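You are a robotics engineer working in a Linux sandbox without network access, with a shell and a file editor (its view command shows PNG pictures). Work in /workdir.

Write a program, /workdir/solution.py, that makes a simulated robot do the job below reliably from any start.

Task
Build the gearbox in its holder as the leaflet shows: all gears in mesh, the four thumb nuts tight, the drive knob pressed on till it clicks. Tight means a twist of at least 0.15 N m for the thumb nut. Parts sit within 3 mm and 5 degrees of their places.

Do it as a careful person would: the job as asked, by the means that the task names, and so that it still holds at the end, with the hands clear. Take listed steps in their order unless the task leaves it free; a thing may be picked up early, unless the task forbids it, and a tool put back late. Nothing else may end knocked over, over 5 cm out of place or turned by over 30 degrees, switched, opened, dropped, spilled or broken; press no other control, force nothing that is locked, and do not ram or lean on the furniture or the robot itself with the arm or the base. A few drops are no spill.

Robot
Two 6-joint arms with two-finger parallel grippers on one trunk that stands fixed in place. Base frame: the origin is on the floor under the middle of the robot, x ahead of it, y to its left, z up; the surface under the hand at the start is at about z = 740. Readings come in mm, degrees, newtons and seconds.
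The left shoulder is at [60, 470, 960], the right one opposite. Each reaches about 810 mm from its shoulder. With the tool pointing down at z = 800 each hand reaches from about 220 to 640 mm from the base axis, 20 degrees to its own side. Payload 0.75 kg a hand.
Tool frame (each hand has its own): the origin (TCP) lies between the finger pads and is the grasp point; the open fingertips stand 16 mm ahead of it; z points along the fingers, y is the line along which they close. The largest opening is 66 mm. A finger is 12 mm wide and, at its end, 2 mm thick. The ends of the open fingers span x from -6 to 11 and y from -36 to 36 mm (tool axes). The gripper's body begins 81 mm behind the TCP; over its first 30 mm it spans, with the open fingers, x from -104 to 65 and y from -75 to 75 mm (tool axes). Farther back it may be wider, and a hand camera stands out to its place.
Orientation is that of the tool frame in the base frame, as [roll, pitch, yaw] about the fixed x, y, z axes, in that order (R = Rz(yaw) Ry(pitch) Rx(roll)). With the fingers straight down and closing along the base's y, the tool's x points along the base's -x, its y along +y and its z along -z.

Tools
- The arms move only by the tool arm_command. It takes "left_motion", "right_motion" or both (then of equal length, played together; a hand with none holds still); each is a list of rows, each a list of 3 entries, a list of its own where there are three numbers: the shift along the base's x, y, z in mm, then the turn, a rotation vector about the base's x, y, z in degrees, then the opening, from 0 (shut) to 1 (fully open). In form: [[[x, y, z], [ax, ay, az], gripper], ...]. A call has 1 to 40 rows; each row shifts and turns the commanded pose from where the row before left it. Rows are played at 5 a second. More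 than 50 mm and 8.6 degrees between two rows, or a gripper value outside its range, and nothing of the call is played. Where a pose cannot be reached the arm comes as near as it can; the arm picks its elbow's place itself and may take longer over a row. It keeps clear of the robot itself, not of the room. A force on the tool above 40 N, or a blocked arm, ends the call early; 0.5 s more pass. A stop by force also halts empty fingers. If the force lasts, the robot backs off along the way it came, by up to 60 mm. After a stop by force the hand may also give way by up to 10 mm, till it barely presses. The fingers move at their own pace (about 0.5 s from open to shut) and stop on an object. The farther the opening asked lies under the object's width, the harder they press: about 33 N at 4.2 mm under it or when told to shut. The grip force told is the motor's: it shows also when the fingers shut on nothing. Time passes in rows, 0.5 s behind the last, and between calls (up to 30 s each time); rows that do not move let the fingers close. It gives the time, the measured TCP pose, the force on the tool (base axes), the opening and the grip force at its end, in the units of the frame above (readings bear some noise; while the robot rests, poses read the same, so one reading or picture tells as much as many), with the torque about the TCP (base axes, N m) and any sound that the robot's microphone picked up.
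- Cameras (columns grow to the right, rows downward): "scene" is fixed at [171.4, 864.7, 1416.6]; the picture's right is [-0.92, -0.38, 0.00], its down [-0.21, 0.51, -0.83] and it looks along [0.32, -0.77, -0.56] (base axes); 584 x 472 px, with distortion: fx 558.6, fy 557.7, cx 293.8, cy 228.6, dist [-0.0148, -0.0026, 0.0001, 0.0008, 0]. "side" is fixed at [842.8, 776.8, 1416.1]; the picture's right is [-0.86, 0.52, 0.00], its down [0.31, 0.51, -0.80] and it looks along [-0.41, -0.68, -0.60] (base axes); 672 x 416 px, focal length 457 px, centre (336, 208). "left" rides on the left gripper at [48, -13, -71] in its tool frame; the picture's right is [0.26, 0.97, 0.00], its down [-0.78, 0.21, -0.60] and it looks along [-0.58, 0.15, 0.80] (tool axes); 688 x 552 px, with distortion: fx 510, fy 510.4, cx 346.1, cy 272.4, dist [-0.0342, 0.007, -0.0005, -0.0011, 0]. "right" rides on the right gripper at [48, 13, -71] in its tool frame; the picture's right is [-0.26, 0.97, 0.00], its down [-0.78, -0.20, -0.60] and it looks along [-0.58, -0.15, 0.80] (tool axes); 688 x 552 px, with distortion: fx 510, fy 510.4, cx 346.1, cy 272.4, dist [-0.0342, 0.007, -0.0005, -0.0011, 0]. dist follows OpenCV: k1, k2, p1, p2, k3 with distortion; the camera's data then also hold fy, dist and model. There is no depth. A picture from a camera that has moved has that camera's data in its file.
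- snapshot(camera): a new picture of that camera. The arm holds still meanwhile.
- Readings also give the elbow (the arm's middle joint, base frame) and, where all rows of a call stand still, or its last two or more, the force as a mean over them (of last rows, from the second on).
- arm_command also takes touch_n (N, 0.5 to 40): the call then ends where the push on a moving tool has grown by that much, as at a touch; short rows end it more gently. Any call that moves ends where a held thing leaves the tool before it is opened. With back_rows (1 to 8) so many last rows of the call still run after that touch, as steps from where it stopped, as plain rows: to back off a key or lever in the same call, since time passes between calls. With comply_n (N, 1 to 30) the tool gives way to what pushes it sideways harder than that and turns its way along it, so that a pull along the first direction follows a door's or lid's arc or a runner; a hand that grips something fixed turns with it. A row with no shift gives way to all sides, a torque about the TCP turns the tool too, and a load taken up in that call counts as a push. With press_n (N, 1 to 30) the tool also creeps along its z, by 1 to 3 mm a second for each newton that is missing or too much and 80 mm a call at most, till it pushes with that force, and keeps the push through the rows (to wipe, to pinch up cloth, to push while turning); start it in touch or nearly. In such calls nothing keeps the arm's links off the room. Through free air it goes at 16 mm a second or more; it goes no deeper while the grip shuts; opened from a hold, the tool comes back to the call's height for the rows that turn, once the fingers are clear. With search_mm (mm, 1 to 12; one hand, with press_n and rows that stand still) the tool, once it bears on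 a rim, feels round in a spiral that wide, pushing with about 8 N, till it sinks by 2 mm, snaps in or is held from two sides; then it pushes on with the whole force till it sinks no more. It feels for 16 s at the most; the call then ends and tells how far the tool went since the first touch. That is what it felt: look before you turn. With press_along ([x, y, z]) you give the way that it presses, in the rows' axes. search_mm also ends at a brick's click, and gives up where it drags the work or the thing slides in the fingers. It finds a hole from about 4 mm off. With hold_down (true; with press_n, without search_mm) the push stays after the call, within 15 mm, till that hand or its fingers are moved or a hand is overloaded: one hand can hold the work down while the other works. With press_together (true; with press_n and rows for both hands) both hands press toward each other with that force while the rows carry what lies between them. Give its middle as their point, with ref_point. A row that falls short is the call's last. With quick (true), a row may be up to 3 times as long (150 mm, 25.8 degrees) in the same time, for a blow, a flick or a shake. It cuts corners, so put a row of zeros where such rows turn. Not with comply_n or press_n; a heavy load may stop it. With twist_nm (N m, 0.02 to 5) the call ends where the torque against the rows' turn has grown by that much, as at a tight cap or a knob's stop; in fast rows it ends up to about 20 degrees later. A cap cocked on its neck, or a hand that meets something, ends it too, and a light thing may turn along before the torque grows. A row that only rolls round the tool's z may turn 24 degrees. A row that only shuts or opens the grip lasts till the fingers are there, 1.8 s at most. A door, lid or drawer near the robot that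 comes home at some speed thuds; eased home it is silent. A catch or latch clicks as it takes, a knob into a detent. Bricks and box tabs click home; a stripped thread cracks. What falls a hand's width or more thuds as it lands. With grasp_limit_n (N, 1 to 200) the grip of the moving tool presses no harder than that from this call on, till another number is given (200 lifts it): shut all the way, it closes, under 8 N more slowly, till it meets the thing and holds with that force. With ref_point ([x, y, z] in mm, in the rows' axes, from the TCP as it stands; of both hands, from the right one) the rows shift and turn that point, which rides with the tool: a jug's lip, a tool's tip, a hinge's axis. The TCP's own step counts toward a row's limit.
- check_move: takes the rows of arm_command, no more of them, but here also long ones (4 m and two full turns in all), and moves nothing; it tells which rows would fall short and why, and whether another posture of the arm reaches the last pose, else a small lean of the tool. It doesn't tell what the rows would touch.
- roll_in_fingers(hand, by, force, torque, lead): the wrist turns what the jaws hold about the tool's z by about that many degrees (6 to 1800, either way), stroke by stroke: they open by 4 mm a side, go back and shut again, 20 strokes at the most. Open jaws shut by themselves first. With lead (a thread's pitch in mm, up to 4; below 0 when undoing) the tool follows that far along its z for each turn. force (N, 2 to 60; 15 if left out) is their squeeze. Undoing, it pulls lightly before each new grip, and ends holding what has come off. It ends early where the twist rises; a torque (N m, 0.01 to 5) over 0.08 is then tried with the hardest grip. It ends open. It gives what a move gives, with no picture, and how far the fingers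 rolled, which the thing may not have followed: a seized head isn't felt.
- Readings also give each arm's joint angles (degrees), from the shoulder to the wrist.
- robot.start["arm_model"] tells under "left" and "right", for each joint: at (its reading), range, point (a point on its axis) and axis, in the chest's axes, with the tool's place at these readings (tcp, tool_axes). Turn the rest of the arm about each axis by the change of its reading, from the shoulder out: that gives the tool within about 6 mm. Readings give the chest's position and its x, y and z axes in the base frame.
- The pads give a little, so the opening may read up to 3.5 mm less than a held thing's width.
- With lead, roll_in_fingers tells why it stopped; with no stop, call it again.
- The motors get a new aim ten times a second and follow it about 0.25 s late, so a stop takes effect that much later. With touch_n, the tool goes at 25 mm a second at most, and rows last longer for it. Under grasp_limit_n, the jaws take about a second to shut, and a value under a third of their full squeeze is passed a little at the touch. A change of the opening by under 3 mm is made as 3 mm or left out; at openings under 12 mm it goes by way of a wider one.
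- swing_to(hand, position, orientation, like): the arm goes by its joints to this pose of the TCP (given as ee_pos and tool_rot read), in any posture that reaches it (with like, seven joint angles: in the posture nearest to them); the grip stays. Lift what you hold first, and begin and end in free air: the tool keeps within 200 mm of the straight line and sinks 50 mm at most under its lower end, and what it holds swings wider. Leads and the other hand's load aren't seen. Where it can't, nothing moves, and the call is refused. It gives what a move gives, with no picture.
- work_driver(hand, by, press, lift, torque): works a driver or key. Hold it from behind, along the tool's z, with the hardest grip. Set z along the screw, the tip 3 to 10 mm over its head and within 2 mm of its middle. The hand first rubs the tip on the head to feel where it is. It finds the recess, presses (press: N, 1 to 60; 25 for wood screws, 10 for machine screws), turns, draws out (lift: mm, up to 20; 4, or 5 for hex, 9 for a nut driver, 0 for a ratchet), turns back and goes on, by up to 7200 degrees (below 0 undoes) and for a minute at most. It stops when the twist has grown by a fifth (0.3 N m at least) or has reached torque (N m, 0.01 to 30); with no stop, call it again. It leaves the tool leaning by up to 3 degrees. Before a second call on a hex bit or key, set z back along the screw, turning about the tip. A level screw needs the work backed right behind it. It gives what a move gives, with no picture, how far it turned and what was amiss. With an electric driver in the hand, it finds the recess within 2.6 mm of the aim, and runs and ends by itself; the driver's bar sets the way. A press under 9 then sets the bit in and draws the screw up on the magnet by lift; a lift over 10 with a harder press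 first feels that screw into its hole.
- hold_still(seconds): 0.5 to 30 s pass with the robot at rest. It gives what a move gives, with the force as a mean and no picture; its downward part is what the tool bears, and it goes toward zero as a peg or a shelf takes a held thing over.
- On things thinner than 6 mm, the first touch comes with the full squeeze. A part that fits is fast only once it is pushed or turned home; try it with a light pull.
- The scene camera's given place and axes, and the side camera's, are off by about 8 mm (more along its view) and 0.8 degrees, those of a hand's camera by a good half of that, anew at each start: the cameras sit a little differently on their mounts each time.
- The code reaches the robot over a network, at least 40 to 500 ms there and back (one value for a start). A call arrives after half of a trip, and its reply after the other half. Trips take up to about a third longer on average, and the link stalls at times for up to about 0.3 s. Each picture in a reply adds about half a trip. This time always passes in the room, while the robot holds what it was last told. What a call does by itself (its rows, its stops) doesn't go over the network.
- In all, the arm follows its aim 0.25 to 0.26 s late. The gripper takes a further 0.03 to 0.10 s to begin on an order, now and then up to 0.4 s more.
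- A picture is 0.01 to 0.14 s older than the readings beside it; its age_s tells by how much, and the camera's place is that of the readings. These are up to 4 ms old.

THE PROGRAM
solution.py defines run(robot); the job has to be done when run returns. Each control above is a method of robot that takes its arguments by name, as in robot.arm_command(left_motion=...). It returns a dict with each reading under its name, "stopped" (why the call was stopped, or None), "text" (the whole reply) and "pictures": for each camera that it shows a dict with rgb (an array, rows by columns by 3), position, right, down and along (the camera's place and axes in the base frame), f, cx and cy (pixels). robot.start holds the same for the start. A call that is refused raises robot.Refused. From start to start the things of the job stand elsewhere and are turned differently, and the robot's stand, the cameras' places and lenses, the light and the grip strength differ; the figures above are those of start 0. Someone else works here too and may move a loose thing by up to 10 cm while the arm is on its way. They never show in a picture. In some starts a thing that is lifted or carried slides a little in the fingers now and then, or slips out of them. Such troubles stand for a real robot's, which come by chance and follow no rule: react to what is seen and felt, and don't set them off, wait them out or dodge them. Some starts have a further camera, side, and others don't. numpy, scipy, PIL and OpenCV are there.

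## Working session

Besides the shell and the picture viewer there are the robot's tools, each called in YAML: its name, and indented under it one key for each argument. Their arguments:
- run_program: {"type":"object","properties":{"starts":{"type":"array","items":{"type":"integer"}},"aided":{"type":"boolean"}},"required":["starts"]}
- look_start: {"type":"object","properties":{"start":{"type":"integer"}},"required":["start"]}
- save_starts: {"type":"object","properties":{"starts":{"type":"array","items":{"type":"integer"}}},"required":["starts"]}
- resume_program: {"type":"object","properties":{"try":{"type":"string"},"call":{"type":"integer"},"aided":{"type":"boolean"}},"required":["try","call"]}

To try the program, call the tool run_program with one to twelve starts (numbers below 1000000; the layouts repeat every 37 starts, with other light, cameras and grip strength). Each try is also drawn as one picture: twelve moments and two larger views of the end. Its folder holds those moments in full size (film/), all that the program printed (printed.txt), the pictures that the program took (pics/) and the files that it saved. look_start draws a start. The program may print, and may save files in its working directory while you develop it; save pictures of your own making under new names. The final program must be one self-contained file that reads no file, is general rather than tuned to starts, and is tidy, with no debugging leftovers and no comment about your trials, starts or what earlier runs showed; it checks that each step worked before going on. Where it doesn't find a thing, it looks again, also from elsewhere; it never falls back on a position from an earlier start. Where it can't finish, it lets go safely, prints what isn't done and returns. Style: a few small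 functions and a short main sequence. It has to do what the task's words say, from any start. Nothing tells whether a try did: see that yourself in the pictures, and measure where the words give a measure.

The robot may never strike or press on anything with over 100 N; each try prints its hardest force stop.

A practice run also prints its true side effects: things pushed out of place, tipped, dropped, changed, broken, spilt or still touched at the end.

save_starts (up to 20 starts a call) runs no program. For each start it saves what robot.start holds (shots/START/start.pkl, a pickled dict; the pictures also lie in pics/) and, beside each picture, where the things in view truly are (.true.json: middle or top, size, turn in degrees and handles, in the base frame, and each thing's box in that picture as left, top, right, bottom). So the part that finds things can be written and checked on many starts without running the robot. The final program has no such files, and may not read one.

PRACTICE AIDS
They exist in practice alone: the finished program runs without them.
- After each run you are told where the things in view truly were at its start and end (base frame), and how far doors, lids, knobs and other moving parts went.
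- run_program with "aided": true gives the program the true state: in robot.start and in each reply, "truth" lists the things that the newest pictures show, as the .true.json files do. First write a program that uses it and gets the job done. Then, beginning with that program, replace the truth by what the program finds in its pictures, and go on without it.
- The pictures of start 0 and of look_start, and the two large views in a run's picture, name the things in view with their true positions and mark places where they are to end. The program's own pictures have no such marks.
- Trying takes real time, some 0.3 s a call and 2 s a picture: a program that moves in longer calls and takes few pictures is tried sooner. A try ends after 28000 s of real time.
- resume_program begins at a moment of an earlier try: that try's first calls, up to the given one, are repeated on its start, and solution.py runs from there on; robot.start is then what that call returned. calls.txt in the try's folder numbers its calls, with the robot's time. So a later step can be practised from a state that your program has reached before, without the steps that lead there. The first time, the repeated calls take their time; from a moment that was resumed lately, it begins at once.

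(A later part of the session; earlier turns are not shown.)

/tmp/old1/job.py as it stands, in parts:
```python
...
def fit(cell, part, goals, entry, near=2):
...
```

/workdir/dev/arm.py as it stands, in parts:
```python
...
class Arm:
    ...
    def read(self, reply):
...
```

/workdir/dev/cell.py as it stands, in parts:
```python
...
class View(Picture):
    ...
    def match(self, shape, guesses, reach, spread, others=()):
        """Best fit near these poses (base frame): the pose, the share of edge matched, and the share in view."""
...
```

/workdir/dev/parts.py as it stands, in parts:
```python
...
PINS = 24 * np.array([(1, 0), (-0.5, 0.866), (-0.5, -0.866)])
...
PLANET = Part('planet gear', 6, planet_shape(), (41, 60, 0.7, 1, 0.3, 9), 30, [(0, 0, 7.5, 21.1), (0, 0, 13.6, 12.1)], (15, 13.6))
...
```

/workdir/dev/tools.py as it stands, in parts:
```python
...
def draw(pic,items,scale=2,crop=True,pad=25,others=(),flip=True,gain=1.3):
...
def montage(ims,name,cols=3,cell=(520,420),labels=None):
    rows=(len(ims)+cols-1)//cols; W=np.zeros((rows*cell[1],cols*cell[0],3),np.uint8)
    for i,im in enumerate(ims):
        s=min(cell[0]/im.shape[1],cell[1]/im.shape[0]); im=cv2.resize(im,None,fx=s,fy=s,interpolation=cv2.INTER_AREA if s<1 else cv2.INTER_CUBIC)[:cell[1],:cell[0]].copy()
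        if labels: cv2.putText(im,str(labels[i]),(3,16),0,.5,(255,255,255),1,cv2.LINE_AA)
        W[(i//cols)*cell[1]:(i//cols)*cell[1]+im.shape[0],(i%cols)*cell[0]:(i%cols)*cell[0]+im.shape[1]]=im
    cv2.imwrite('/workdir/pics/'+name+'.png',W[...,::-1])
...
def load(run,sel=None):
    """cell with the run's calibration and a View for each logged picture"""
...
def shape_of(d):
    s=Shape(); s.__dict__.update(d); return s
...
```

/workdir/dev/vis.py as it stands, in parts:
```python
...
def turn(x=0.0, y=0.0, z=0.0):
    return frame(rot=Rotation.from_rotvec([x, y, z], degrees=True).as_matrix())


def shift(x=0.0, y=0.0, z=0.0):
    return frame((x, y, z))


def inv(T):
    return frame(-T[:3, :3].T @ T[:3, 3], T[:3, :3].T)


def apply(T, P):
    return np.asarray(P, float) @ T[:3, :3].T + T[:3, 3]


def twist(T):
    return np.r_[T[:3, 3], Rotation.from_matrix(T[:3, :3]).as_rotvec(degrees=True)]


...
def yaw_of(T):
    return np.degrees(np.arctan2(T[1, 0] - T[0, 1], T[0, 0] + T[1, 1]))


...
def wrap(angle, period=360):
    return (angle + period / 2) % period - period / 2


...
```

View /workdir/pics/b.png

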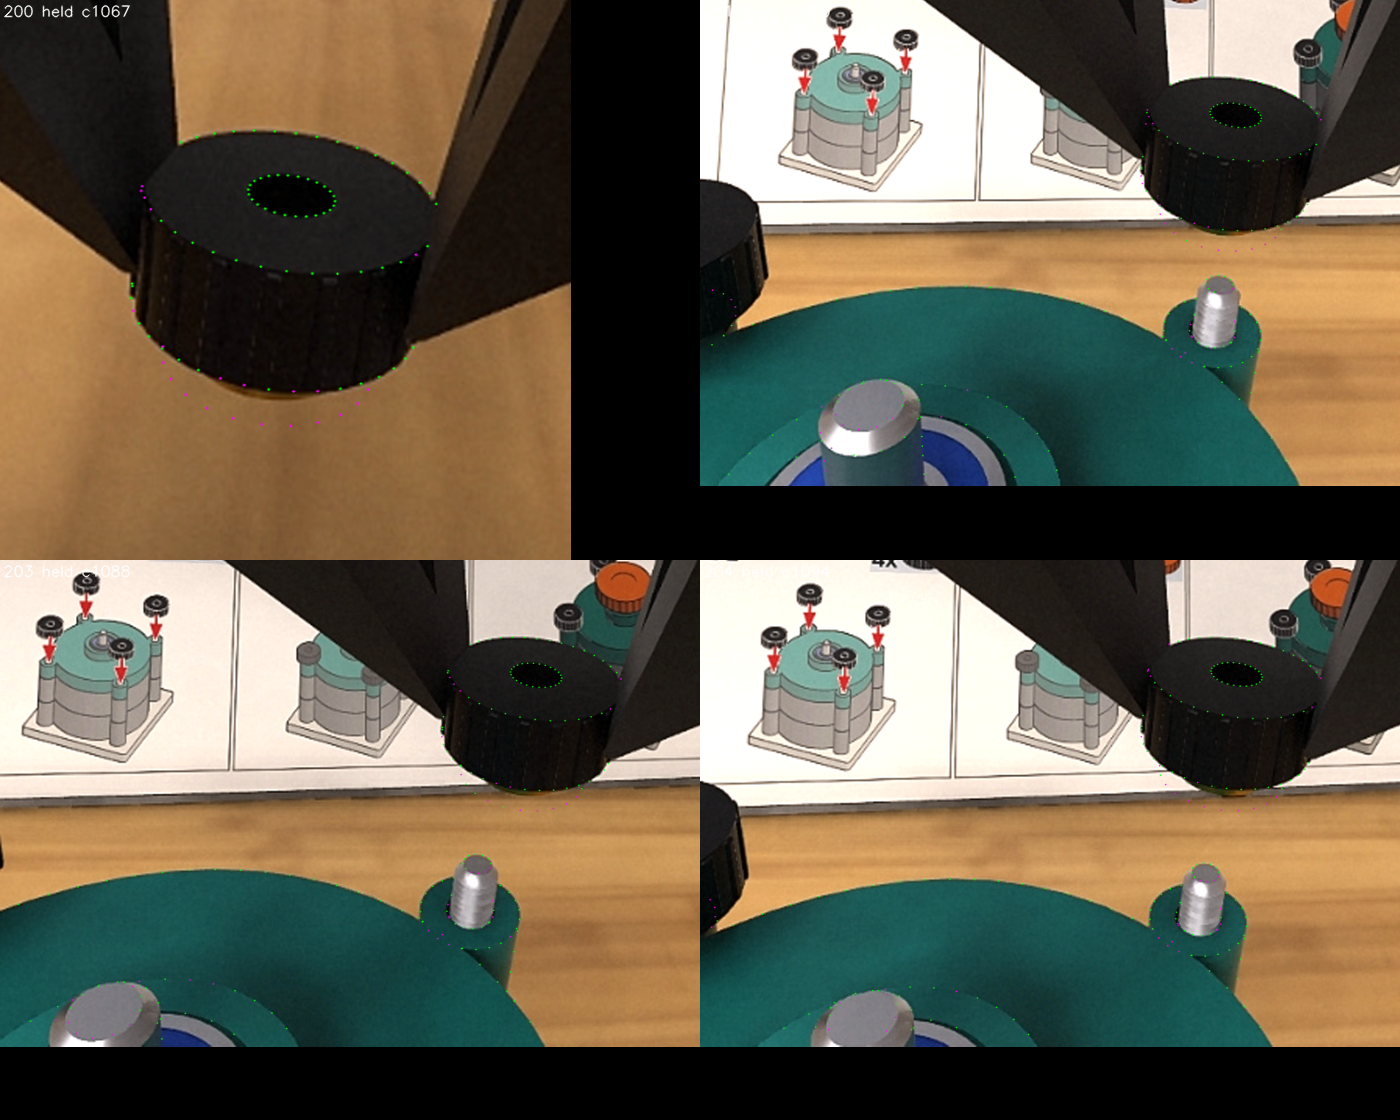

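View /workdir/pics/a.png

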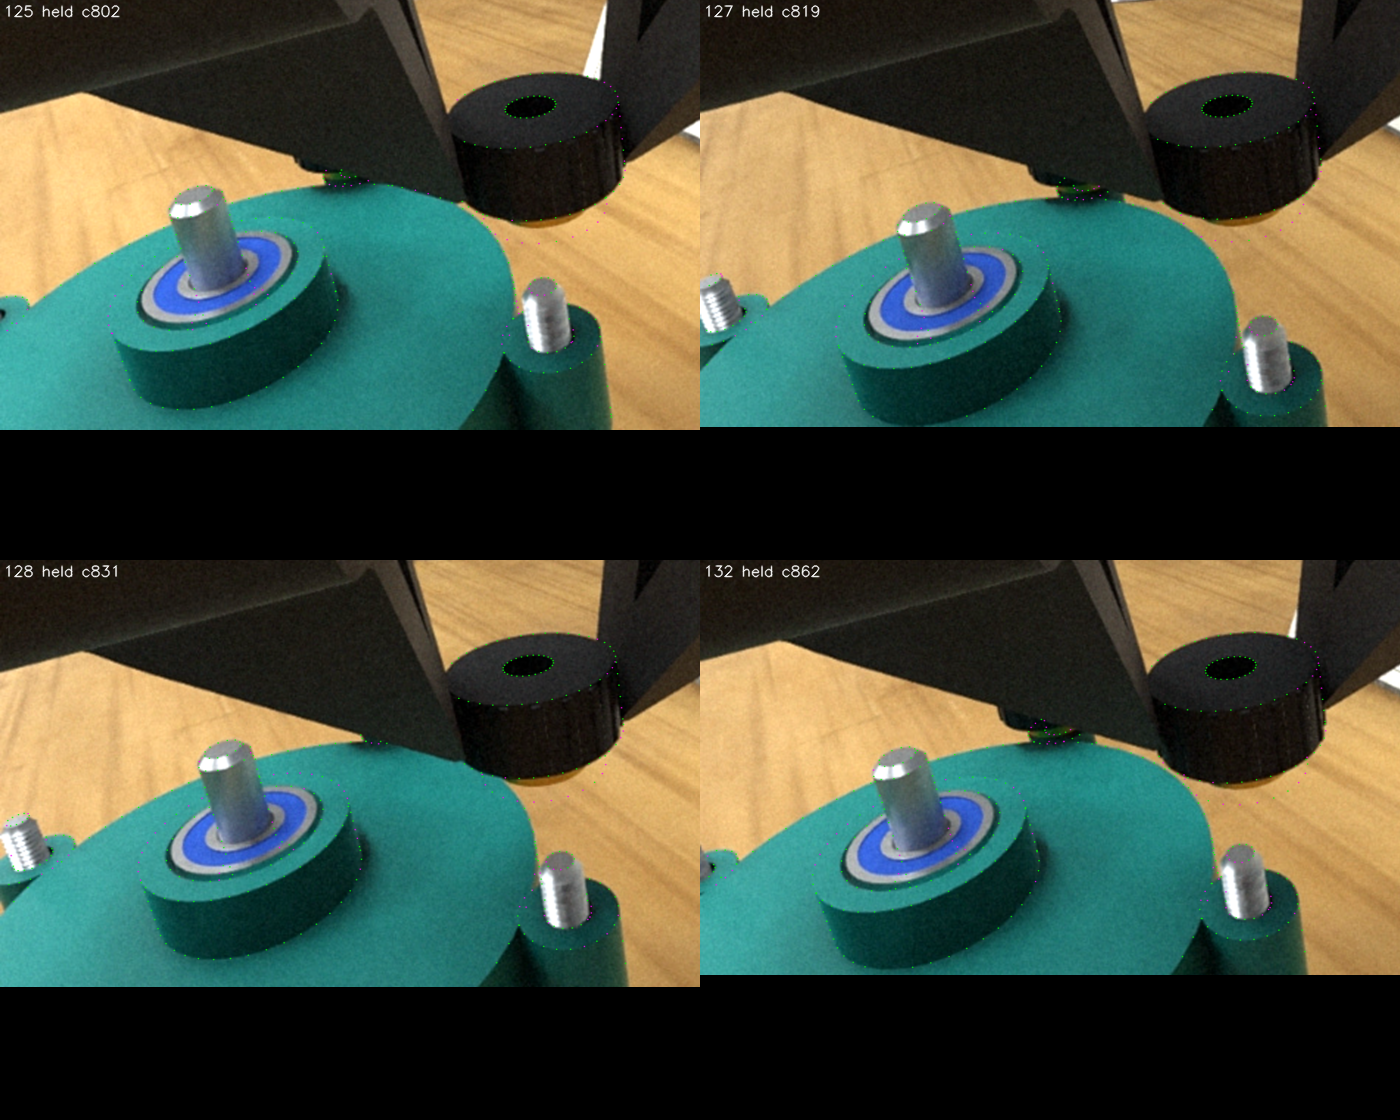

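```bash
cd /workdir/runs; cat > ../dev/j2.py <<'E'
import sys,re,glob
want=sys.argv[2]
for f in sorted(glob.glob(f'/workdir/runs/{sys.argv[1]}_start*/printed.txt')):
    part=None; cur=[]; on=False
    for l in open(f):
        m=re.match(r'  see (.*?) \[',l)
        if m: part=m.group(1)
        m=re.match(r'  grip (\w+) merit (\S+) lean (\d+) swing (\S+)',l)
        if m: info=f'{m.group(1)[0]} L{m.group(3)} s{m.group(4)}'; held=part
        if l.startswith('  casing') : cur=[]; on=True
        m=re.match(r'   sink (\S+) \[(.*?)\] F (\S+) (g?) ?(.*)',l)
        if m and on:
            v=[float(x) for x in m.group(2).split()]
            cur.append(f"({v[0]:.1f},{v[1]:.1f} z{v[2]:.1f} F{float(m.group(3)):.0f}{'S' if 'shake' in l else ''})")
        elif cur and not l.startswith('   line') and not l.startswith('   move'):
            if want in held: print(f.split('/')[-2][9:],info,' '.join(cur),'STUCK' if 'stuck' in l else 'ok')
            cur=[]; on=False
        if l.startswith('=='): on=False
E
python3 ../dev/j2.py 021 nut
```

```text
2 l L0 s3 (0.2,-0.0 z2.8 F-0) (-0.1,0.1 z0.9 F2) (0.1,0.1 z-0.9 F4) ok
2 l L0 s-22 (0.0,0.5 z-0.1 F-0) ok
2 l L20 s22 (-0.1,-0.8 z3.3 F2) (-0.4,-0.8 z-0.7 F3) ok
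2 l L30 s-64 (0.4,1.4 z1.8 F2) (0.2,1.5 z-0.3 F1) ok
27 l L0 s-10 (0.4,0.6 z0.7 F-1) (-0.4,1.0 z-0.9 F7) ok
27 l L0 s11 (0.9,-0.6 z4.1 F2) (-0.5,-0.2 z-0.6 F0) ok
27 r L35 s14 (1.4,1.3 z4.2 F3) (1.3,1.2 z2.1 F3) (2.1,1.8 z2.3 F4) (2.0,4.3 z1.5 F3S) (1.1,5.3 z-0.7 F2) ok
27 l L15 s-1 (0.4,-0.2 z3.5 F4) (0.6,1.4 z-2.9 F0) ok
27 l L15 s-34 (0.1,-0.1 z4.2 F4) (-0.4,-0.3 z4.1 F5) (-0.6,-1.3 z3.7 F10S) STUCK
27 l L15 s-34 (-0.4,0.1 z3.7 F4) (-0.9,-0.0 z3.6 F6) (-1.6,-0.8 z3.4 F10S) STUCK
27 l L15 s-34 (-2.0,-0.5 z4.7 F5) (-2.2,-0.6 z4.5 F4) (-3.1,-1.6 z4.1 F12S) STUCK
27 l L15 s-34 (-0.6,-0.5 z3.9 F2) (-0.8,-0.7 z3.8 F7) (-1.0,-1.7 z3.8 F7S) STUCK
27 l L15 s-34 (-0.8,0.2 z3.6 F5) (-1.1,0.1 z3.5 F4) (-1.9,-1.3 z3.5 F9S) STUCK
3 l L20 s2 (-0.5,-0.7 z1.9 F1) (-0.6,-0.7 z0.6 F3) (-0.4,-0.4 z-0.6 F10) ok
3 l L25 s-2 (-0.5,0.5 z0.7 F1) (-0.5,0.8 z-0.1 F4) ok
5 l L20 s-5 (0.1,-1.0 z3.5 F1) (0.3,-1.0 z1.7 F3) (0.4,-1.2 z1.6 F4) (0.5,-2.3 z2.1 F4S) STUCK
5 l L20 s-5 (-0.6,-0.4 z2.1 F3) (-0.5,0.1 z0.7 F3) (-0.4,-0.0 z0.6 F8) (-0.5,-0.1 z0.7 F6) (-0.5,-0.2 z0.6 F4) (-0.5,-0.2 z0.6 F5) (-0.6,-0.2 z0.6 F6) (-0.7,-0.3 z0.6 F7) (-0.7,-0.3 z0.6 F7) (-0.8,-0.4 z0.6 F5) (-0.8,-0.4 z0.6 F6) (-1.1,-0.4 z0.7 F7) (-1.7,-0.8 z0.5 F6S) (-1.4,-0.7 z0.2 F13) (-1.3,-0.7 z0.4 F5) (-1.2,-0.3 z0.3 F8) (-1.3,-0.4 z0.3 F9) (-1.2,-0.3 z0.3 F9) (-1.2,-0.3 z0.3 F9) (-1.2,-0.3 z0.3 F9) (-1.2,-0.3 z0.3 F9) (-1.2,-0.3 z0.3 F10) (-1.2,-0.3 z0.1 F14) ok
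5 l L20 s4 (-0.4,-0.0 z4.2 F0) (-0.6,0.8 z0.3 F0) (-0.6,0.7 z0.3 F4) (-0.4,0.5 z0.3 F7) (-0.3,0.3 z0.3 F4) (-0.4,0.2 z0.3 F5) (-0.4,0.2 z0.2 F7) ok
5 l L30 s-44 (-0.6,-0.3 z2.2 F2) (-0.8,-0.4 z2.1 F5) (-1.0,-1.4 z1.9 F7S) STUCK
5 l L30 s-44 (-0.6,-1.5 z2.6 F4) (-0.9,-2.5 z2.8 F5) (-1.9,-3.2 z2.7 F4S) STUCK
5 l L30 s-44 (-0.3,-0.5 z2.3 F4) (-0.8,-0.9 z2.2 F7) (-0.6,-2.1 z2.4 F3S) STUCK
5 l L30 s-44 (0.6,-1.2 z3.1 F4) (-0.1,-2.1 z3.0 F5) (-1.6,-3.5 z3.0 F6S) STUCK
5 l L30 s-44 (-0.4,-1.0 z2.9 F4) (-0.5,-1.3 z2.8 F6) (-1.1,-1.9 z2.6 F6S) STUCK
6 r L20 s-1 (1.0,0.3 z2.9 F1) (0.9,0.3 z1.5 F5) (1.0,0.2 z1.4 F2) (0.0,0.5 z-0.4 F10S) ok
6 l L35 s6 (0.6,-0.7 z4.7 F2) (0.4,-0.4 z1.5 F3) (0.6,-0.7 z1.4 F6) (1.8,-1.8 z1.6 F6S) STUCK
6 l L35 s6 (-0.1,-0.3 z5.2 F3) (-0.2,-0.5 z2.7 F3) (-0.1,-0.7 z1.9 F4) (0.3,-0.1 z-0.1 F7S) ok
6 r L35 s-13 (1.0,-0.5 z4.9 F3) (0.7,-0.4 z2.0 F3) (0.9,-0.3 z2.0 F4) (2.6,0.9 z2.4 F6S) STUCK
6 r L35 s-13 (0.6,1.1 z2.6 F2) (1.0,1.1 z2.0 F4) (1.6,2.2 z1.8 F5S) STUCK
6 r L35 s-13 (-0.2,0.8 z2.2 F2) (0.2,0.9 z2.2 F4) (1.6,2.0 z2.2 F3S) STUCK
6 r L35 s-13 (0.0,0.2 z2.0 F3) (0.2,0.3 z2.1 F4) (2.7,0.7 z2.1 F6S) STUCK
6 r L35 s-13 (0.8,-0.5 z1.9 F3) (1.1,-0.3 z1.9 F4) (3.0,0.5 z1.9 F8S) STUCK
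6 r L35 s2 (0.1,-0.4 z1.9 F1) (0.2,-0.4 z1.6 F4) (-0.1,-0.8 z-0.5 F5S) ok
6 l L25 s2 (0.0,-0.3 z0.8 F2) (0.2,0.1 z-0.5 F4) ok
```

```bash
cd /workdir/runs; python3 ../dev/j2.py 021 middle; echo;  python3 ../dev/j2.py 021 sun | cut -c1-150
```

```text
1 l L0 s-1 (-0.7,1.5 z8.9 F-0) (-0.9,2.0 z6.4 F2) (0.2,0.7 z-0.1 F9) ok
14 l L8 s16 (-1.2,0.1 z12.2 F1) (-2.1,-0.7 z12.1 F5) (-3.0,-0.2 z11.7 F4S) STUCK
14 l L8 s16 (-0.9,-0.9 z11.7 F1) (-1.6,-1.4 z11.5 F3) (-1.8,-1.1 z10.7 F5S) (-2.1,-1.3 z10.6 F6) (-2.2,-1.2 z10.4 F4S) STUCK
14 l L8 s16 (-0.5,0.2 z11.7 F2) (-0.9,-0.1 z11.5 F7) (0.4,0.8 z6.0 F2S) (0.8,1.0 z-0.2 F2) ok
2 l L0 s-3 (-0.5,0.4 z9.7 F0) (-0.7,0.8 z6.9 F2) (0.7,-0.4 z1.0 F3) ok
27 l L0 s-28 (0.0,-0.6 z10.8 F3) (-0.1,-1.1 z10.7 F6) (0.8,-2.0 z10.5 F4S) STUCK
27 l L0 s-28 (-0.8,0.1 z10.3 F0) (-0.6,0.6 z8.3 F2) (-0.6,0.8 z6.6 F2) (-0.8,-0.3 z0.8 F2) ok
3 l L15 s5 (-0.9,-0.1 z11.9 F4) (-1.1,-0.4 z11.5 F5) (0.2,1.1 z5.9 F1S) (-0.8,0.6 z1.2 F2) ok
5 l L8 s-13 (-0.5,-0.2 z12.5 F1) (-1.1,-0.6 z11.2 F2) (-1.3,-0.8 z11.1 F4) (-2.5,-1.1 z11.3 F5S) STUCK
5 l L8 s-13 (-2.3,-1.1 z12.8 F1) (-1.8,-1.0 z12.1 F4) (-3.4,-1.7 z11.8 F4S) STUCK
5 l L8 s-13 (-0.4,-1.1 z12.0 F3) (-0.8,-1.5 z11.7 F5) (-1.4,-0.7 z9.3 F7S) (-1.5,-0.7 z9.3 F7) (-2.0,-0.3 z8.9 F5S) STUCK
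5 l L8 s-13 (-0.9,-0.8 z11.3 F2) (-1.1,-1.2 z11.3 F6) (-1.9,-1.6 z11.3 F4S) STUCK
5 l L8 s-13 (1.0,-0.6 z12.4 F1) (0.4,-0.7 z11.8 F4) (-0.1,-0.4 z11.0 F7S) STUCK
5 l L8 s3 (0.0,-0.1 z11.1 F2) (-0.8,-0.6 z10.9 F8) (0.1,0.9 z3.8 F0S) (0.9,0.5 z-1.1 F9) ok
6 r L20 s9 (-0.1,-0.0 z11.1 F2) (1.0,-0.1 z11.0 F4) (2.9,0.1 z10.3 F7S) STUCK
6 r L20 s9 (1.2,0.2 z10.9 F4) (2.2,0.0 z10.7 F4) (3.5,2.3 z8.4 F8S) (3.2,2.3 z8.5 F7) (3.3,2.3 z8.6 F5) (3.4,2.4 z8.5 F5) (3.4,2.3 z8.6 F5) (3.5,2.3 z8.6 F5) (4.5,2.5 z8.5 F8S) (5.0,3.3 z7.9 F14) (1.7,3.2 z6.2 F11S) (1.6,3.0 z6.5 F8) (2.1,2.2 z7.1 F5S) STUCK
6 r L30 s17 (0.8,-0.2 z11.0 F4) (1.1,-0.3 z10.7 F5) (-0.0,-1.4 z3.8 F1S) (0.7,-0.9 z-0.6 F1) ok

14 l L15 s6 (0.9,-0.6 z12.4 F2) (1.7,-1.5 z12.1 F6) (1.9,-3.0 z12.2 F5S) STUCK
14 l L15 s6 (0.8,-1.5 z13.5 F2) (1.4,-1.8 z12.3 F4) (1.5,-2.0 z12.1 F5) (1.7,-2.9 z12.1 F4S) STUCK
14 l L15 s6 (-0.1,0.1 z13.2 F2) (0.2,-0.5 z11.9 F5) (0.2,-0.6 z11.7 F5) (1.5,-0.8 z11.7 F10S) STUCK
14 l L15 s6 (0.9,-1.1 z12.5 F3) (1.5,-1.2 z12.1 F6) (2.8,-1.9 z12.3 F11S) STUCK
14 l L15 s6 (0.0,-0.4 z12.3 F2) (0.4,-0.4 z12.0 F5) (1.6,-0.7 z11.8 F6S) STUCK
14 l L15 s1 (0.7,0.8 z12.4 F1) (1.5,0.5 z11.8 F3) (2.6,-0.3 z11.5 F4S) STUCK
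14 l L15 s1 (3.5,-1.3 z20.5 F8) (3.9,-1.2 z20.6 F6) (5.0,-2.3 z20.7 F4S) STUCK
14 l L15 s1 (4.2,-2.5 z20.5 F8) (4.7,-2.1 z20.4 F5) (5.7,-2.8 z20.3 F3S) STUCK
14 l L15 s1 (0.2,0.5 z12.5 F3) (0.8,0.8 z12.2 F5) (1.7,0.1 z12.0 F7S) STUCK
14 l L15 s1 (0.4,-0.3 z12.3 F2) (0.9,-0.7 z12.1 F4) (1.4,-1.6 z12.0 F3S) STUCK
14 l L15 s-9 (-0.7,-0.8 z12.2 F1) (-0.7,-1.6 z12.1 F3) (-0.9,-1.6 z7.7 F1S) (-0.8,-0.7 z0.5 F2) ok
2 l L8 s1 (0.8,0.6 z12.6 F0) (1.3,0.3 z12.2 F3) (1.8,-0.0 z12.0 F5S) STUCK
2 l L8 s1 (0.1,0.4 z12.5 F2) (0.6,0.5 z12.2 F4) (1.6,-0.5 z12.0 F7S) STUCK
2 l L8 s1 (-0.4,0.1 z12.4 F2) (-0.0,-0.2 z12.2 F5) (1.6,-1.0 z12.0 F10S) STUCK
2 l L8 s1 (-0.1,-0.3 z12.9 F2) (0.4,-0.5 z12.5 F6) (1.2,-0.9 z12.3 F6S) STUCK
2 l L8 s1 (0.2,0.4 z12.2 F2) (0.5,0.3 z11.9 F6) (1.2,-0.3 z11.9 F4S) STUCK
2 l L0 s-2 (-0.1,0.3 z12.3 F-0) (0.4,0.2 z12.0 F3) (1.2,-0.0 z11.2 F10S) STUCK
2 l L0 s-2 (-0.1,-0.1 z12.7 F1) (0.6,-0.2 z12.2 F5) (0.1,0.4 z8.1 F2S) (0.5,0.9 z0.8 F11) ok
27 l L20 s-31 (0.1,-1.1 z13.7 F2) (0.0,-1.0 z11.8 F4) (0.1,-1.5 z11.5 F5) (0.0,-2.5 z11.7 F5S) STUCK
27 l L20 s-31 (0.4,0.3 z11.3 F0) (0.5,-0.2 z10.3 F3) (0.7,-0.1 z9.2 F3) (0.5,-0.3 z7.4 F2) (0.9,-0.3 z0.1 F6) ok
3 l L15 s-6 (0.9,-0.7 z14.3 F2) (1.2,-0.7 z12.8 F4) (1.7,-0.9 z12.5 F4) (2.6,-1.5 z12.8 F6S) STUCK
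3 l L15 s-6 (-0.4,-0.4 z12.7 F2) (-0.1,-0.7 z12.7 F5) (0.8,-0.9 z12.4 F9S) STUCK
3 l L15 s-6 (0.4,-0.5 z13.2 F2) (1.0,-0.8 z13.0 F6) (2.4,-1.9 z13.2 F3S) STUCK
3 l L15 s-6 (0.1,0.5 z12.2 F3) (0.2,0.6 z11.9 F4) (1.8,-0.1 z11.7 F5S) STUCK
3 l L15 s-6 (0.3,0.7 z12.8 F4) (0.8,0.3 z12.6 F5) (1.9,-0.1 z12.8 F7S) STUCK
3 l L15 s-1 (0.6,-0.9 z14.4 F2) (0.7,-1.2 z12.8 F4) (1.2,-1.6 z12.5 F5) (-0.7,-1.2 z5.4 F-1S) (0.3,-0.4 z1.2 F8) ok
5 l L15 s5 (0.8,-0.5 z13.3 F3) (1.3,-0.5 z11.9 F6) (1.4,-0.5 z11.8 F5) (3.4,-0.7 z11.9 F10S) STUCK
5 l L15 s5 (1.2,-0.8 z12.5 F5) (1.8,-1.0 z12.2 F6) (4.1,-2.0 z12.6 F6S) STUCK
5 l L15 s5 (0.6,0.0 z12.2 F2) (1.0,-0.6 z12.0 F4) (1.7,-1.5 z11.8 F6S) STUCK
5 l L15 s5 (0.2,-0.1 z12.7 F3) (0.9,0.3 z12.1 F4) (2.6,-0.8 z11.4 F10S) STUCK
5 l L15 s5 (1.0,0.2 z12.2 F4) (1.7,0.0 z12.1 F7) (3.2,-0.9 z12.1 F4S) STUCK
5 l L15 s-6 (1.8,0.7 z13.7 F1) (1.8,0.6 z12.0 F5) (2.0,0.5 z12.0 F5) (2.7,0.1 z11.9 F6S) STUCK
5 l L15 s-6 (1.0,-0.8 z12.7 F1) (1.7,-0.8 z12.4 F5) (4.3,-0.6 z12.6 F7S) STUCK
5 l L15 s-6 (0.1,0.3 z12.4 F1) (0.7,-0.1 z12.2 F6) (1.5,-1.6 z11.7 F4S) STUCK
5 l L15 s-6 (1.6,1.0 z12.3 F1) (2.1,0.7 z12.2 F4) (1.8,-0.6 z12.0 F3S) STUCK
5 l L15 s-6 (-0.1,0.0 z12.2 F1) (0.2,-0.2 z12.2 F4) (0.8,-0.3 z12.1 F4S) STUCK
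5 l L15 s-11 (1.5,-0.6 z14.3 F3) (1.2,-0.7 z11.7 F3) (2.3,-0.7 z11.6 F4) (3.8,-1.7 z11.3 F10S) STUCK
5 l L15 s-11 (-0.6,0.0 z8.0 F-1) (1.2,-0.0 z0.3 F8) ok
6 l L30 s-1 (0.6,-0.2 z14.0 F2) (0.7,-0.4 z11.7 F1) (0.9,-0.6 z11.6 F1) (2.2,-2.0 z11.4 F3S) STUCK
6 l L30 s-1 (0.4,-1.0 z13.1 F2) (0.2,-0.8 z11.8 F3) (0.3,-0.9 z11.6 F4) (1.3,-2.4 z11.7 F6S) STUCK
6 l L30 s-1 (-1.6,1.3 z12.0 F3) (-1.1,0.5 z11.6 F5) (-0.1,-0.9 z11.4 F5S) STUCK
6 l L30 s-1 (0.5,0.3 z10.8 F2) (-0.4,0.7 z5.7 F2) (-0.5,1.2 z-0.1 F2) ok
```

```bash
cd /workdir/dev; cat > j3.py <<'E'
from tools import *
from job import *
import sys,re
run=sys.argv[1]; part=sys.argv[2]
txt=open(f'/workdir/runs/{run}/printed.txt').read()
a,b=('== planet gear 6:','== sun gear 1') if part=='sun' else ('== planet gear 3:','== middle carrier 1')
seg=txt[txt.index(a):txt.index(b)]
first=int(re.findall(r'\[pic (\d+)',txt[:txt.index(a)])[-1])
items=[(first,'watch','')]
for blk in seg.split('  [pic ')[1:]:
    if 'casing' in blk and 'in hand' in blk:
        s=re.findall(r'sink \S+ \[(.*?)\] F (\S+)',blk)
        items.append((int(blk.split()[0]),'STUCK' if 'stuck' in blk else 'ok',s))
c,V,D=load(run,[i for i,_,_ in items])
ims=[]
for i,res,s in items:
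    v=V[i]; F=[(shape_of(x),T) for x,T in v.log['fits']]
    cas,core=F[-2],F[-1]; H=cas[1]; held=[F[0]] if res!='watch' else []
    disc=28.8 if part=='sun' else 26.15
    K=inv(H)@core[1]; K=shift(*K[:2,3],18.55 if part=='sun' else -8.6)@turn(z=yaw_of(K))
    P=[]
    for k in range(3):
        x,y,z=apply(K,(*PINS[k],disc)); P.append(shift(x,y,z)@turn(z=15-2*np.degrees(np.arctan2(y,x))))
    out=[];A=[];bb=[];fits=[]
    for k in range(3):
        oth=[v.fingers,cas]+held+[(PLANET.shape,H@P[j]) for j in range(3) if j!=k]
        T,sh,info=max((v.fit(PLANET.shape,H@P[k]@turn(z=a),(.5,.5,.3,.3,.3,8),oth,(6,4,3,2,2),prior=H@P[k]) for a in (-8,0,8)),key=lambda f:f[1])
        fits.append((PLANET.shape,T)); U=inv(H)@T; d=twist(inv(P[k])@U)
        out.append(f'{d[5]:5.1f}({sh:.2f})')
        th=np.arctan2(P[k][1,3],P[k][0,3]); th0=np.radians(yaw_of(K))+k*2*np.pi/3; tau=np.array([-np.sin(th0),np.cos(th0)])
        ideal=15-2*np.degrees(th0)
        inner=tau@U[:2,3]-12*np.radians(wrap(yaw_of(U)-ideal,30))
        A.append([*tau,1]); bb.append(inner)
    sol=np.linalg.solve(A,bb)
    line=f'{i} {res:5} core {K[:2,3]} dphi {" ".join(out)} s* {sol[:2]} phi* {np.degrees(sol[2]/12):.1f}'
    if held:
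        # goal frame yaw: nearest seat to the held pose
        hy=yaw_of(inv(H)@held[0][1]); gy=hy+wrap(4*yaw_of(K)-hy,30)
        pts=[np.array([float(x) for x in p.split()]) for p,_ in s]
        line+=' | '+' '.join(f'{apply(turn(z=gy),p[:3])[:2]+K[:2,3]/2}z{p[2]:.1f}'.replace('  ',' ') for p in pts[:4])
    print(line); ims.append(draw(v,fits,3,pad=20,others=[v.fingers,cas]+held))
montage(ims[:4],'a',2,(700,560))
E
for s in 2 14 3 5 6 27; do echo $s; python3 j3.py 021_start$s sun; done
```

```text
2
88 watch core [-0.47  0.94] dphi  -8.0(0.00)  -8.0(0.00)  -8.0(0.00) s* [-0.93  1.86] phi* 8.0
91 STUCK core [-0.74  0.85] dphi  -8.0(0.00)  -8.0(0.00)  -8.0(0.00) s* [-1.47  1.68] phi* 8.0 | [-1.26 0.14]z12.6 [-1.71 0.51]z12.2 [-2.08 1.01]z12.0
92 STUCK core [-0.8   1.13] dphi  -8.0(0.00)  -8.0(0.00)  -8.0(0.00) s* [-1.57  2.23] phi* 8.0 | [-0.65 0.22]z12.5 [-1.12 0.3 ]z12.2 [-1.69 1.61]z12.0
93 STUCK core [-0.71  1.1 ] dphi  -8.0(0.00)  -8.0(0.00)  -8.0(0.00) s* [-1.41  2.17] phi* 8.0 | [-0.  0.34]z12.4 [-0.28 0.71]z12.2 [-1.46 2.06]z12.0
94 STUCK core [-0.68  0.92] dphi  -8.0(0.00)  -8.0(0.00)  -8.0(0.00) s* [-1.34  1.81] phi* 8.0 | [-0.08 0.74]z12.9 [-0.59 1.04]z12.5 [-1.13 1.73]z12.3
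95 STUCK core [-0.92  0.93] dphi  -8.0(0.00)  -8.0(0.00)  -8.0(0.00) s* [-1.84  1.83] phi* 8.0 | [-0.83 0.17]z12.2 [-1.01 0.37]z11.9 [-1.4  1.22]z11.9 [-0.24 0.74]z3.8
98 STUCK core [-0.77  0.79] dphi  -8.0(0.00)  -8.0(0.00)  -8.0(0.00) s* [-1.53  1.55] phi* 8.0 | [-0.39 0.08]z12.3 [-0.81 0.4 ]z12.0 [-1.46 0.88]z11.2
99 ok    core [-0.45  0.71] dphi  -8.0(0.00)  -8.0(0.00)  -8.0(0.00) s* [-0.89  1.41] phi* 8.0 | [-0.05 0.44]z12.7 [-0.64 0.77]z12.2 [-0.53 0.01]z8.1 [-1.09 -0.28]z0.8
14
89 watch core [-0.34  0.28] dphi  -1.1(0.84)   1.3(0.83)  -0.3(0.80) s* [-0.33  0.35] phi* -0.0
92 STUCK core [-0.7  0.4] dphi  -2.8(0.92)   2.8(0.88)  -1.3(0.79) s* [-0.31  0.2 ] phi* 0.8 | [-1.24 0.73]z12.4 [-2.12 1.63]z12.1 [-2.43 3.06]z12.2
93 STUCK core [-0.83  0.91] dphi  -5.5(0.93)   1.9(0.86)   0.7(0.85) s* [-0.32  1.9 ] phi* 1.0 | [-1.21 1.92]z13.5 [-1.82 2.29]z12.3 [-1.93 2.49]z12.1 [-2.11 3.36]z12.1
94 STUCK core [-0.58  0.72] dphi  -3.9(0.97)   1.8(0.88)   0.8(0.84) s* [0.09 1.52] phi* 0.2 | [-0.17 0.3 ]z13.2 [-0.46 0.88]z11.9 [-0.44 0.93]z11.7 [-1.75 1.23]z11.7
95 STUCK core [-0.48  0.83] dphi  -0.5(0.93)   2.5(0.92)   2.9(0.92) s* [-0.15  1.99] phi* -2.4 | [-1.17 1.48]z12.5 [-1.76 1.65]z12.1 [-2.99 2.31]z12.3
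96 STUCK core [-0.27  0.89] dphi  -3.4(0.92)   1.9(0.89)   1.8(0.81) s* [0.46 2.12] phi* -0.8 | [-0.1 0.8]z12.3 [-0.51 0.89]z12.0 [-1.66 1.28]z11.8 [-0.13 -0.57]z2.7
99 STUCK core [-0.2   0.77] dphi  -1.7(0.93)   2.0(0.83)   2.0(0.84) s* [0.43 1.92] phi* -1.4 | [-0.85 -0.38]z12.4 [-1.63 0.05]z11.8 [-2.64 0.97]z11.5
100 STUCK core [-0.33  0.69] dphi   0.8(0.92)   0.9(0.82)   0.8(0.75) s* [-0.48  1.34] phi* -1.0 | [-3.44 2.2 ]z20.5 [-3.84 2.21]z20.6 [-4.71 3.48]z20.7
101 STUCK core [0.3  0.25] dphi  -1.2(0.91)   2.0(0.85)   1.5(0.83) s* [1.23 0.35] phi* -0.6 | [-3.36 3.51]z20.5 [-3.91 3.26]z20.4 [-4.81 4.11]z20.3
102 STUCK core [0.34 0.03] dphi  -3.0(0.91)   2.4(0.89)   2.2(0.76) s* [1.66 0.07] phi* -0.3 | [-0.18 -0.38]z12.5 [-0.78 -0.55]z12.2 [-1.49 0.25]z12.0
103 STUCK core [0.29 0.1 ] dphi  -1.2(0.87)   1.7(0.80)   1.9(0.75) s* [1.09 0.38] phi* -0.9 | [-0.14 0.45]z12.3 [-0.58 0.92]z12.1 [-0.85 1.9 ]z12.0 [-0.73 1.25]z5.7
106 ok    core [0.01 0.27] dphi  -0.7(0.90)   1.4(0.90)   0.1(0.76) s* [0.64 0.36] phi* -0.3 | [0.45 1.06]z12.2 [0.17 1.89]z12.1 [0.43 1.92]z7.7 [0.62 1.01]z0.5
3
90 watch core [-0.76  0.22] dphi  -8.0(0.00)  -8.0(0.00)  -8.0(0.00) s* [-1.54  0.45] phi* 8.0
93 STUCK core [-0.32  0.2 ] dphi  -8.0(0.00)  -8.0(0.00)  -8.0(0.00) s* [-0.65  0.4 ] phi* 8.0 | [-0.76 1.03]z14.3 [-1.1  1.17]z12.8 [-1.43 1.53]z12.5 [-2.09 2.46]z12.8
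94 STUCK core [-0.61 -0.26] dphi  -8.0(0.00)  -8.0(0.00)  -8.0(0.00) s* [-1.22 -0.51] phi* 8.0 | [0.25 0.13]z12.7 [0.03 0.47]z12.7 [-0.75 0.96]z12.4
95 STUCK core [-0.1   0.45] dphi  -8.0(0.00)  -8.0(0.00)  -8.0(0.00) s* [-0.2  0.9] phi* 8.0 | [-0.21 0.83]z13.2 [-0.55 1.42]z13.0 [-1.31 2.99]z13.2
96 STUCK core [-0.61 -0.23] dphi  -8.0(0.00)  -8.0(0.00)  -8.0(0.00) s* [-1.21 -0.46] phi* 8.0 | [-0.6 -0.54]z12.2 [-0.68 -0.66]z11.9 [-1.94 0.56]z11.7
97 STUCK core [-0.34 -0.91] dphi  -8.0(0.00)  -8.0(0.00)  -8.0(0.00) s* [-0.66 -1.84] phi* 8.0 | [-0.65 -1.07]z12.8 [-1.05 -0.61]z12.6 [-1.96 0.03]z12.8 [ 0.81 -0.79]z2.4
100 ok    core [ 0.03 -0.11] dphi  -8.0(0.00)  -8.0(0.00)  -8.0(0.00) s* [ 0.06 -0.22] phi* 8.0 | [-0.47 0.96]z14.4 [-0.49 1.28]z12.8 [-0.99 1.7 ]z12.5 [0.89 1.01]z5.4
5
154 watch core [ 0.13 -0.31] dphi  -8.0(0.00)  -8.0(0.00)  -8.0(0.00) s* [ 0.25 -0.62] phi* 8.0
157 STUCK core [-0.05  0.02] dphi  -8.0(0.00)  -8.0(0.00)  -8.0(0.00) s* [-0.11  0.04] phi* 8.0 | [-0.54 0.8 ]z13.3 [-1.03 1. ]z11.9 [-1.1  1.03]z11.8 [-2.88 2.04]z11.9
158 STUCK core [ 0.24 -0.09] dphi  -8.0(0.00)  -8.0(0.00)  -8.0(0.00) s* [ 0.48 -0.17] phi* 8.0 | [-0.6  1.18]z12.5 [-1.14 1.64]z12.2 [-2.79 3.41]z12.6
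159 STUCK core [ 0.07 -0.  ] dphi  -8.0(0.00)  -8.0(0.00)  -8.0(0.00) s* [ 0.15 -0.  ] phi* 8.0 | [-0.51 0.21]z12.2 [-0.62 0.99]z12.0 [-0.89 2.08]z11.8
160 STUCK core [-0.65  0.61] dphi  -8.0(0.00)  -8.0(0.00)  -8.0(0.00) s* [-1.3  1.2] phi* 8.0 | [-0.41 0.49]z12.7 [-1.24 0.44]z12.1 [-2.26 2.24]z11.4
161 STUCK core [-0.19  0.68] dphi  -8.0(0.00)  -8.0(0.00)  -8.0(0.00) s* [-0.36  1.35] phi* 8.0 | [-1.1  0.63]z12.2 [-1.59 1.05]z12.1 [-2.51 2.57]z12.1 [0.47 1.92]z-0.2
164 STUCK core [0.04 0.61] dphi  -8.0(0.00)  -8.0(0.00)  -8.0(0.00) s* [0.09 1.23] phi* 8.0 | [-1.86 0.63]z13.7 [-1.8  0.76]z12.0 [-1.92 0.94]z12.0 [-2.34 1.6 ]z11.9
165 STUCK core [-0.36  0.76] dphi  -8.0(0.00)  -8.0(0.00)  -8.0(0.00) s* [-0.72  1.5 ] phi* 8.0 | [-0.61 1.56]z12.7 [-1.17 1.94]z12.4 [-3.45 3.29]z12.6
166 STUCK core [-0.46  0.77] dphi  -8.0(0.00)  -8.0(0.00)  -8.0(0.00) s* [-0.91  1.52] phi* 8.0 | [-0.5  0.26]z12.4 [-0.71 0.87]z12.2 [-0.51 2.56]z11.7
167 STUCK core [-0.54  0.16] dphi  -8.0(0.00)  -8.0(0.00)  -8.0(0.00) s* [-1.08  0.32] phi* 8.0 | [-2.18 0.26]z12.3 [-2.37 0.79]z12.2 [-1.39 1.57]z12.0
168 STUCK core [-0.2   0.35] dphi  -8.0(0.00)  -8.0(0.00)  -8.0(0.00) s* [-0.4   0.69] phi* 8.0 | [0.01 0.09]z12.2 [-0.17 0.48]z12.2 [-0.59 0.9 ]z12.1 [-0.54 -1.72]z2.4
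171 STUCK core [-0.07  0.34] dphi  -8.0(0.00)  -8.0(0.00)  -8.0(0.00) s* [-0.14  0.68] phi* 8.0 | [-0.94 1.47]z14.3 [-0.66 1.42]z11.7 [-1.54 2.07]z11.6 [-2.23 3.66]z11.3
172 ok    core [-0.55  0.54] dphi  -8.0(0.00)  -8.0(0.00)  -8.0(0.00) s* [-1.1   1.08] phi* 8.0 | [ 0.24 -0.08]z8.0 [-1.26 0.98]z0.3
6
87 watch core [-0.29 -0.83] dphi  -8.0(0.00)  -8.0(0.00)  -8.0(0.00) s* [-0.58 -1.65] phi* 8.0
90 STUCK core [-0.35 -0.56] dphi  -8.0(0.00)  -8.0(0.00)  -8.0(0.00) s* [-0.7  -1.13] phi* 8.0 | [-0.77 -0.21]z14.0 [-0.94 -0.02]z11.7 [-1.16 0.19]z11.6 [-2.62 1.36]z11.4
91 STUCK core [ 0.42 -0.44] dphi  -8.0(0.00)  -8.0(0.00)  -8.0(0.00) s* [ 0.85 -0.88] phi* 8.0 | [-0.38 0.67]z13.1 [-0.16 0.55]z11.8 [-0.28 0.56]z11.6 [-1.54 1.86]z11.7
92 STUCK core [ 0.49 -0.43] dphi  -8.0(0.00)  -8.0(0.00)  -8.0(0.00) s* [ 0.98 -0.85] phi* 8.0 | [ 2.  -1.27]z12.0 [ 1.39 -0.55]z11.6 [0.19 0.65]z11.4
93 ok    core [-0.29  0.23] dphi  -8.0(0.00)  -8.0(0.00)  -8.0(0.00) s* [-0.58  0.46] phi* 8.0 | [-0.54 -0.29]z10.8 [ 0.42 -0.45]z5.7 [ 0.62 -0.92]z-0.1
27
83 watch core [-0.27 -1.15] dphi  -8.0(0.00)  -8.0(0.00)  -8.0(0.00) s* [-0.54 -2.26] phi* 8.0
86 STUCK core [ 0.01 -0.83] dphi  -8.0(0.00)  -8.0(0.00)  -8.0(0.00) s* [ 0.03 -1.65] phi* 8.0 | [-0.83 0.34]z13.7 [-0.71 0.32]z11.8 [-1.09 0.62]z11.5 [-1.66 1.41]z11.7
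87 ok    core [ 0.4 -0.7] dphi  -8.0(0.00)  -8.0(0.00)  -8.0(0.00) s* [ 0.82 -1.39] phi* 8.0 | [ 0.06 -0.85]z11.3 [-0.29 -0.56]z10.3 [-0.38 -0.68]z9.2 [-0.36 -0.49]z7.4
```

```bash
cd /workdir/dev; sed -i 's/cas,core=F\[-2\],F\[-1\]; H=cas\[1\];/cas,core=F[-2],F[-1]; H=cas[1]; sh0=plate_shape(); [sh0.add(RING.shape,z) for z in ((0,30) if part=="sun" else (0,))]; cas=(sh0,H);/' j3.py; for s in 2 3 5 6 27; do echo $s; python3 j3.py 021_start$s sun | sed 's/(0\.\([0-9]\)[0-9])/(\1)/g; s/  */ /g'; done; python3 j3.py 021_start2 sun >/dev/null
```

```text
2
88 watch core [-0.47 0.94] dphi -0.1(8) 0.5(8) 0.4(8) s* [-0.98 1.89] phi* -0.2
91 STUCK core [-0.74 0.85] dphi 0.9(8) -0.2(8) 2.1(8) s* [-0.88 1.75] phi* -1.3 | [-1.26 0.14]z12.6 [-1.71 0.51]z12.2 [-2.08 1.01]z12.0
92 STUCK core [-0.8 1.13] dphi 1.3(7) -1.1(8) 2.3(8) s* [-0.8 2.38] phi* -1.3 | [-0.65 0.22]z12.5 [-1.12 0.3 ]z12.2 [-1.69 1.61]z12.0
93 STUCK core [-0.71 1.1 ] dphi 0.5(8) -1.0(8) 2.9(8) s* [-0.67 2.01] phi* -1.0 | [-0. 0.34]z12.4 [-0.28 0.71]z12.2 [-1.46 2.06]z12.0
94 STUCK core [-0.68 0.92] dphi 1.6(7) 1.0(8) 1.9(8) s* [-1.04 1.93] phi* -1.9 | [-0.08 0.74]z12.9 [-0.59 1.04]z12.5 [-1.13 1.73]z12.3
95 STUCK core [-0.92 0.93] dphi -0.6(8) -3.1(8) 1.5(7) s* [-1.02 1.71] phi* 0.7 | [-0.83 0.17]z12.2 [-1.01 0.37]z11.9 [-1.4 1.22]z11.9 [-0.24 0.74]z3.8
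98 STUCK core [-0.77 0.79] dphi 0.9(7) -2.3(8) 1.5(8) s* [-0.88 1.81] phi* -0.3 | [-0.39 0.08]z12.3 [-0.81 0.4 ]z12.0 [-1.46 0.88]z11.2
99 ok core [-0.45 0.71] dphi 1.9(8) -0.6(8) 1.2(8) s* [-0.51 1.77] phi* -1.2 | [-0.05 0.44]z12.7 [-0.64 0.77]z12.2 [-0.53 0.01]z8.1 [-1.09 -0.28]z0.8
3
90 watch core [-0.76 0.22] dphi 9.8(4) -0.8(8) 9.6(5) s* [-2.35 1.55] phi* -5.9
93 STUCK core [-0.32 0.2 ] dphi -7.6(3) 5.1(4) -8.0(0) s* [ 0.28 -1.04] phi* 4.0 | [-0.76 1.03]z14.3 [-1.1 1.17]z12.8 [-1.43 1.53]z12.5 [-2.09 2.46]z12.8
94 STUCK core [-0.61 -0.26] dphi 9.6(3) -2.9(3) -5.7(0) s* [-2.96 -0.64] phi* -1.1 | [0.25 0.13]z12.7 [0.03 0.47]z12.7 [-0.75 0.96]z12.4
95 STUCK core [-0.1 0.45] dphi -7.4(3) -8.2(4) 6.4(5) s* [0.68 2.44] phi* 2.6 | [-0.21 0.83]z13.2 [-0.55 1.42]z13.0 [-1.31 2.99]z13.2
96 STUCK core [-0.61 -0.23] dphi -1.3(3) -8.1(3) 10.3(5) s* [-0.86 1.86] phi* -0.5 | [-0.6 -0.54]z12.2 [-0.68 -0.66]z11.9 [-1.94 0.56]z11.7
97 STUCK core [-0.34 -0.91] dphi -6.4(3) -1.8(3) 5.9(5) s* [ 0.27 -0.76] phi* 1.1 | [-0.65 -1.07]z12.8 [-1.05 -0.61]z12.6 [-1.96 0.03]z12.8 [ 0.81 -0.79]z2.4
100 ok core [ 0.03 -0.11] dphi -0.4(2) 0.7(4) 1.6(7) s* [ 0.37 -0.51] phi* -0.6 | [-0.47 0.96]z14.4 [-0.49 1.28]z12.8 [-0.99 1.7 ]z12.5 [0.89 1.01]z5.4
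5
154 watch core [ 0.13 -0.31] dphi -1.9(7) 0.8(7) -0.8(7) s* [ 0.7 -0.66] phi* 0.6
157 STUCK core [-0.05 0.02] dphi -1.0(9) 2.9(8) -1.8(8) s* [ 0.79 -0.46] phi* -0.1 | [-0.54 0.8 ]z13.3 [-1.03 1. ]z11.9 [-1.1 1.03]z11.8 [-2.88 2.04]z11.9
158 STUCK core [ 0.24 -0.09] dphi 0.6(9) 0.3(8) 0.1(8) s* [ 0.49 -0.36] phi* -0.3 | [-0.6 1.18]z12.5 [-1.14 1.64]z12.2 [-2.79 3.41]z12.6
159 STUCK core [ 0.07 -0. ] dphi 0.3(9) -0.5(8) 0.5(8) s* [0.1 0.07] phi* 0.1 | [-0.51 0.21]z12.2 [-0.62 0.99]z12.0 [-0.89 2.08]z11.8
160 STUCK core [-0.65 0.61] dphi -3.2(8) 1.4(8) 0.4(8) s* [-0.62 1.38] phi* 0.5 | [-0.41 0.49]z12.7 [-1.24 0.44]z12.1 [-2.26 2.24]z11.4
161 STUCK core [-0.19 0.68] dphi -0.7(9) 1.6(8) 2.1(8) s* [0.11 1.8 ] phi* -1.8 | [-1.1 0.63]z12.2 [-1.59 1.05]z12.1 [-2.51 2.57]z12.1 [0.47 1.92]z-0.2
164 STUCK core [0.04 0.61] dphi -1.5(9) 1.1(8) 3.2(7) s* [0.64 2.08] phi* -2.0 | [-1.86 0.63]z13.7 [-1.8 0.76]z12.0 [-1.92 0.94]z12.0 [-2.34 1.6 ]z11.9
165 STUCK core [-0.36 0.76] dphi -2.8(9) 1.9(8) 1.4(8) s* [0.17 1.89] phi* -0.6 | [-0.61 1.56]z12.7 [-1.17 1.94]z12.4 [-3.45 3.29]z12.6
166 STUCK core [-0.46 0.77] dphi -3.4(9) 1.4(8) -0.0(7) s* [0.22 1.78] phi* 1.5 | [-0.5 0.26]z12.4 [-0.71 0.87]z12.2 [-0.51 2.56]z11.7
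167 STUCK core [-0.54 0.16] dphi -1.0(9) -0.2(8) -0.8(7) s* [-1.01 0.19] phi* 0.7 | [-2.18 0.26]z12.3 [-2.37 0.79]z12.2 [-1.39 1.57]z12.0
168 STUCK core [-0.2 0.35] dphi 1.2(9) 0.5(8) 0.0(8) s* [-0.52 0.51] phi* -0.6 | [0.01 0.09]z12.2 [-0.17 0.48]z12.2 [-0.59 0.9 ]z12.1 [-0.54 -1.72]z2.4
171 STUCK core [-0.07 0.34] dphi 1.4(9) -0.8(8) 0.2(8) s* [-0.59 0.73] phi* -0.2 | [-0.94 1.47]z14.3 [-0.66 1.42]z11.7 [-1.54 2.07]z11.6 [-2.23 3.66]z11.3
172 ok core [-0.55 0.54] dphi -0.2(8) -0.2(9) 0.5(8) s* [-1.21 1.26] phi* -0.2 | [ 0.24 -0.08]z8.0 [-1.26 0.98]z0.3
6
87 watch core [-0.29 -0.83] dphi -0.3(8) -1.9(8) 2.0(8) s* [-0.06 -1.37] phi* 0.1
90 STUCK core [-0.35 -0.56] dphi -1.8(7) -8.0(0) 1.8(9) s* [ 0.38 -0.46] phi* 2.8 | [-0.77 -0.21]z14.0 [-0.94 -0.02]z11.7 [-1.16 0.19]z11.6 [-2.62 1.36]z11.4
91 STUCK core [ 0.42 -0.44] dphi 9.7(8) -8.0(0) 8.3(9) s* [1.63 1.38] phi* -3.3 | [-0.38 0.67]z13.1 [-0.16 0.55]z11.8 [-0.28 0.56]z11.6 [-1.54 1.86]z11.7
92 STUCK core [ 0.49 -0.43] dphi 10.5(8) -8.0(0) 5.2(9) s* [1.29 1.48] phi* -2.5 | [ 2. -1.27]z12.0 [ 1.39 -0.55]z11.6 [0.19 0.65]z11.4
93 ok core [-0.29 0.23] dphi -0.0(8) -8.0(0) -0.5(9) s* [-0.33 1.56] phi* 2.8 | [-0.54 -0.29]z10.8 [ 0.42 -0.45]z5.7 [ 0.62 -0.92]z-0.1
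27
83 watch core [-0.27 -1.15] dphi 0.3(8) -1.9(8) 2.3(8) s* [-0.06 -2.2 ] phi* -0.4
86 STUCK core [ 0.01 -0.83] dphi -0.4(7) -8.0(0) 1.5(7) s* [ 1.03 -0.94] phi* 2.3 | [-0.83 0.34]z13.7 [-0.71 0.32]z11.8 [-1.09 0.62]z11.5 [-1.66 1.41]z11.7
87 ok core [ 0.4 -0.7] dphi 1.1(7) -8.0(0) -1.1(8) s* [ 1.2 -0.22] phi* 2.6 | [ 0.06 -0.85]z11.3 [-0.29 -0.56]z10.3 [-0.38 -0.68]z9.2 [-0.36 -0.49]z7.4
```

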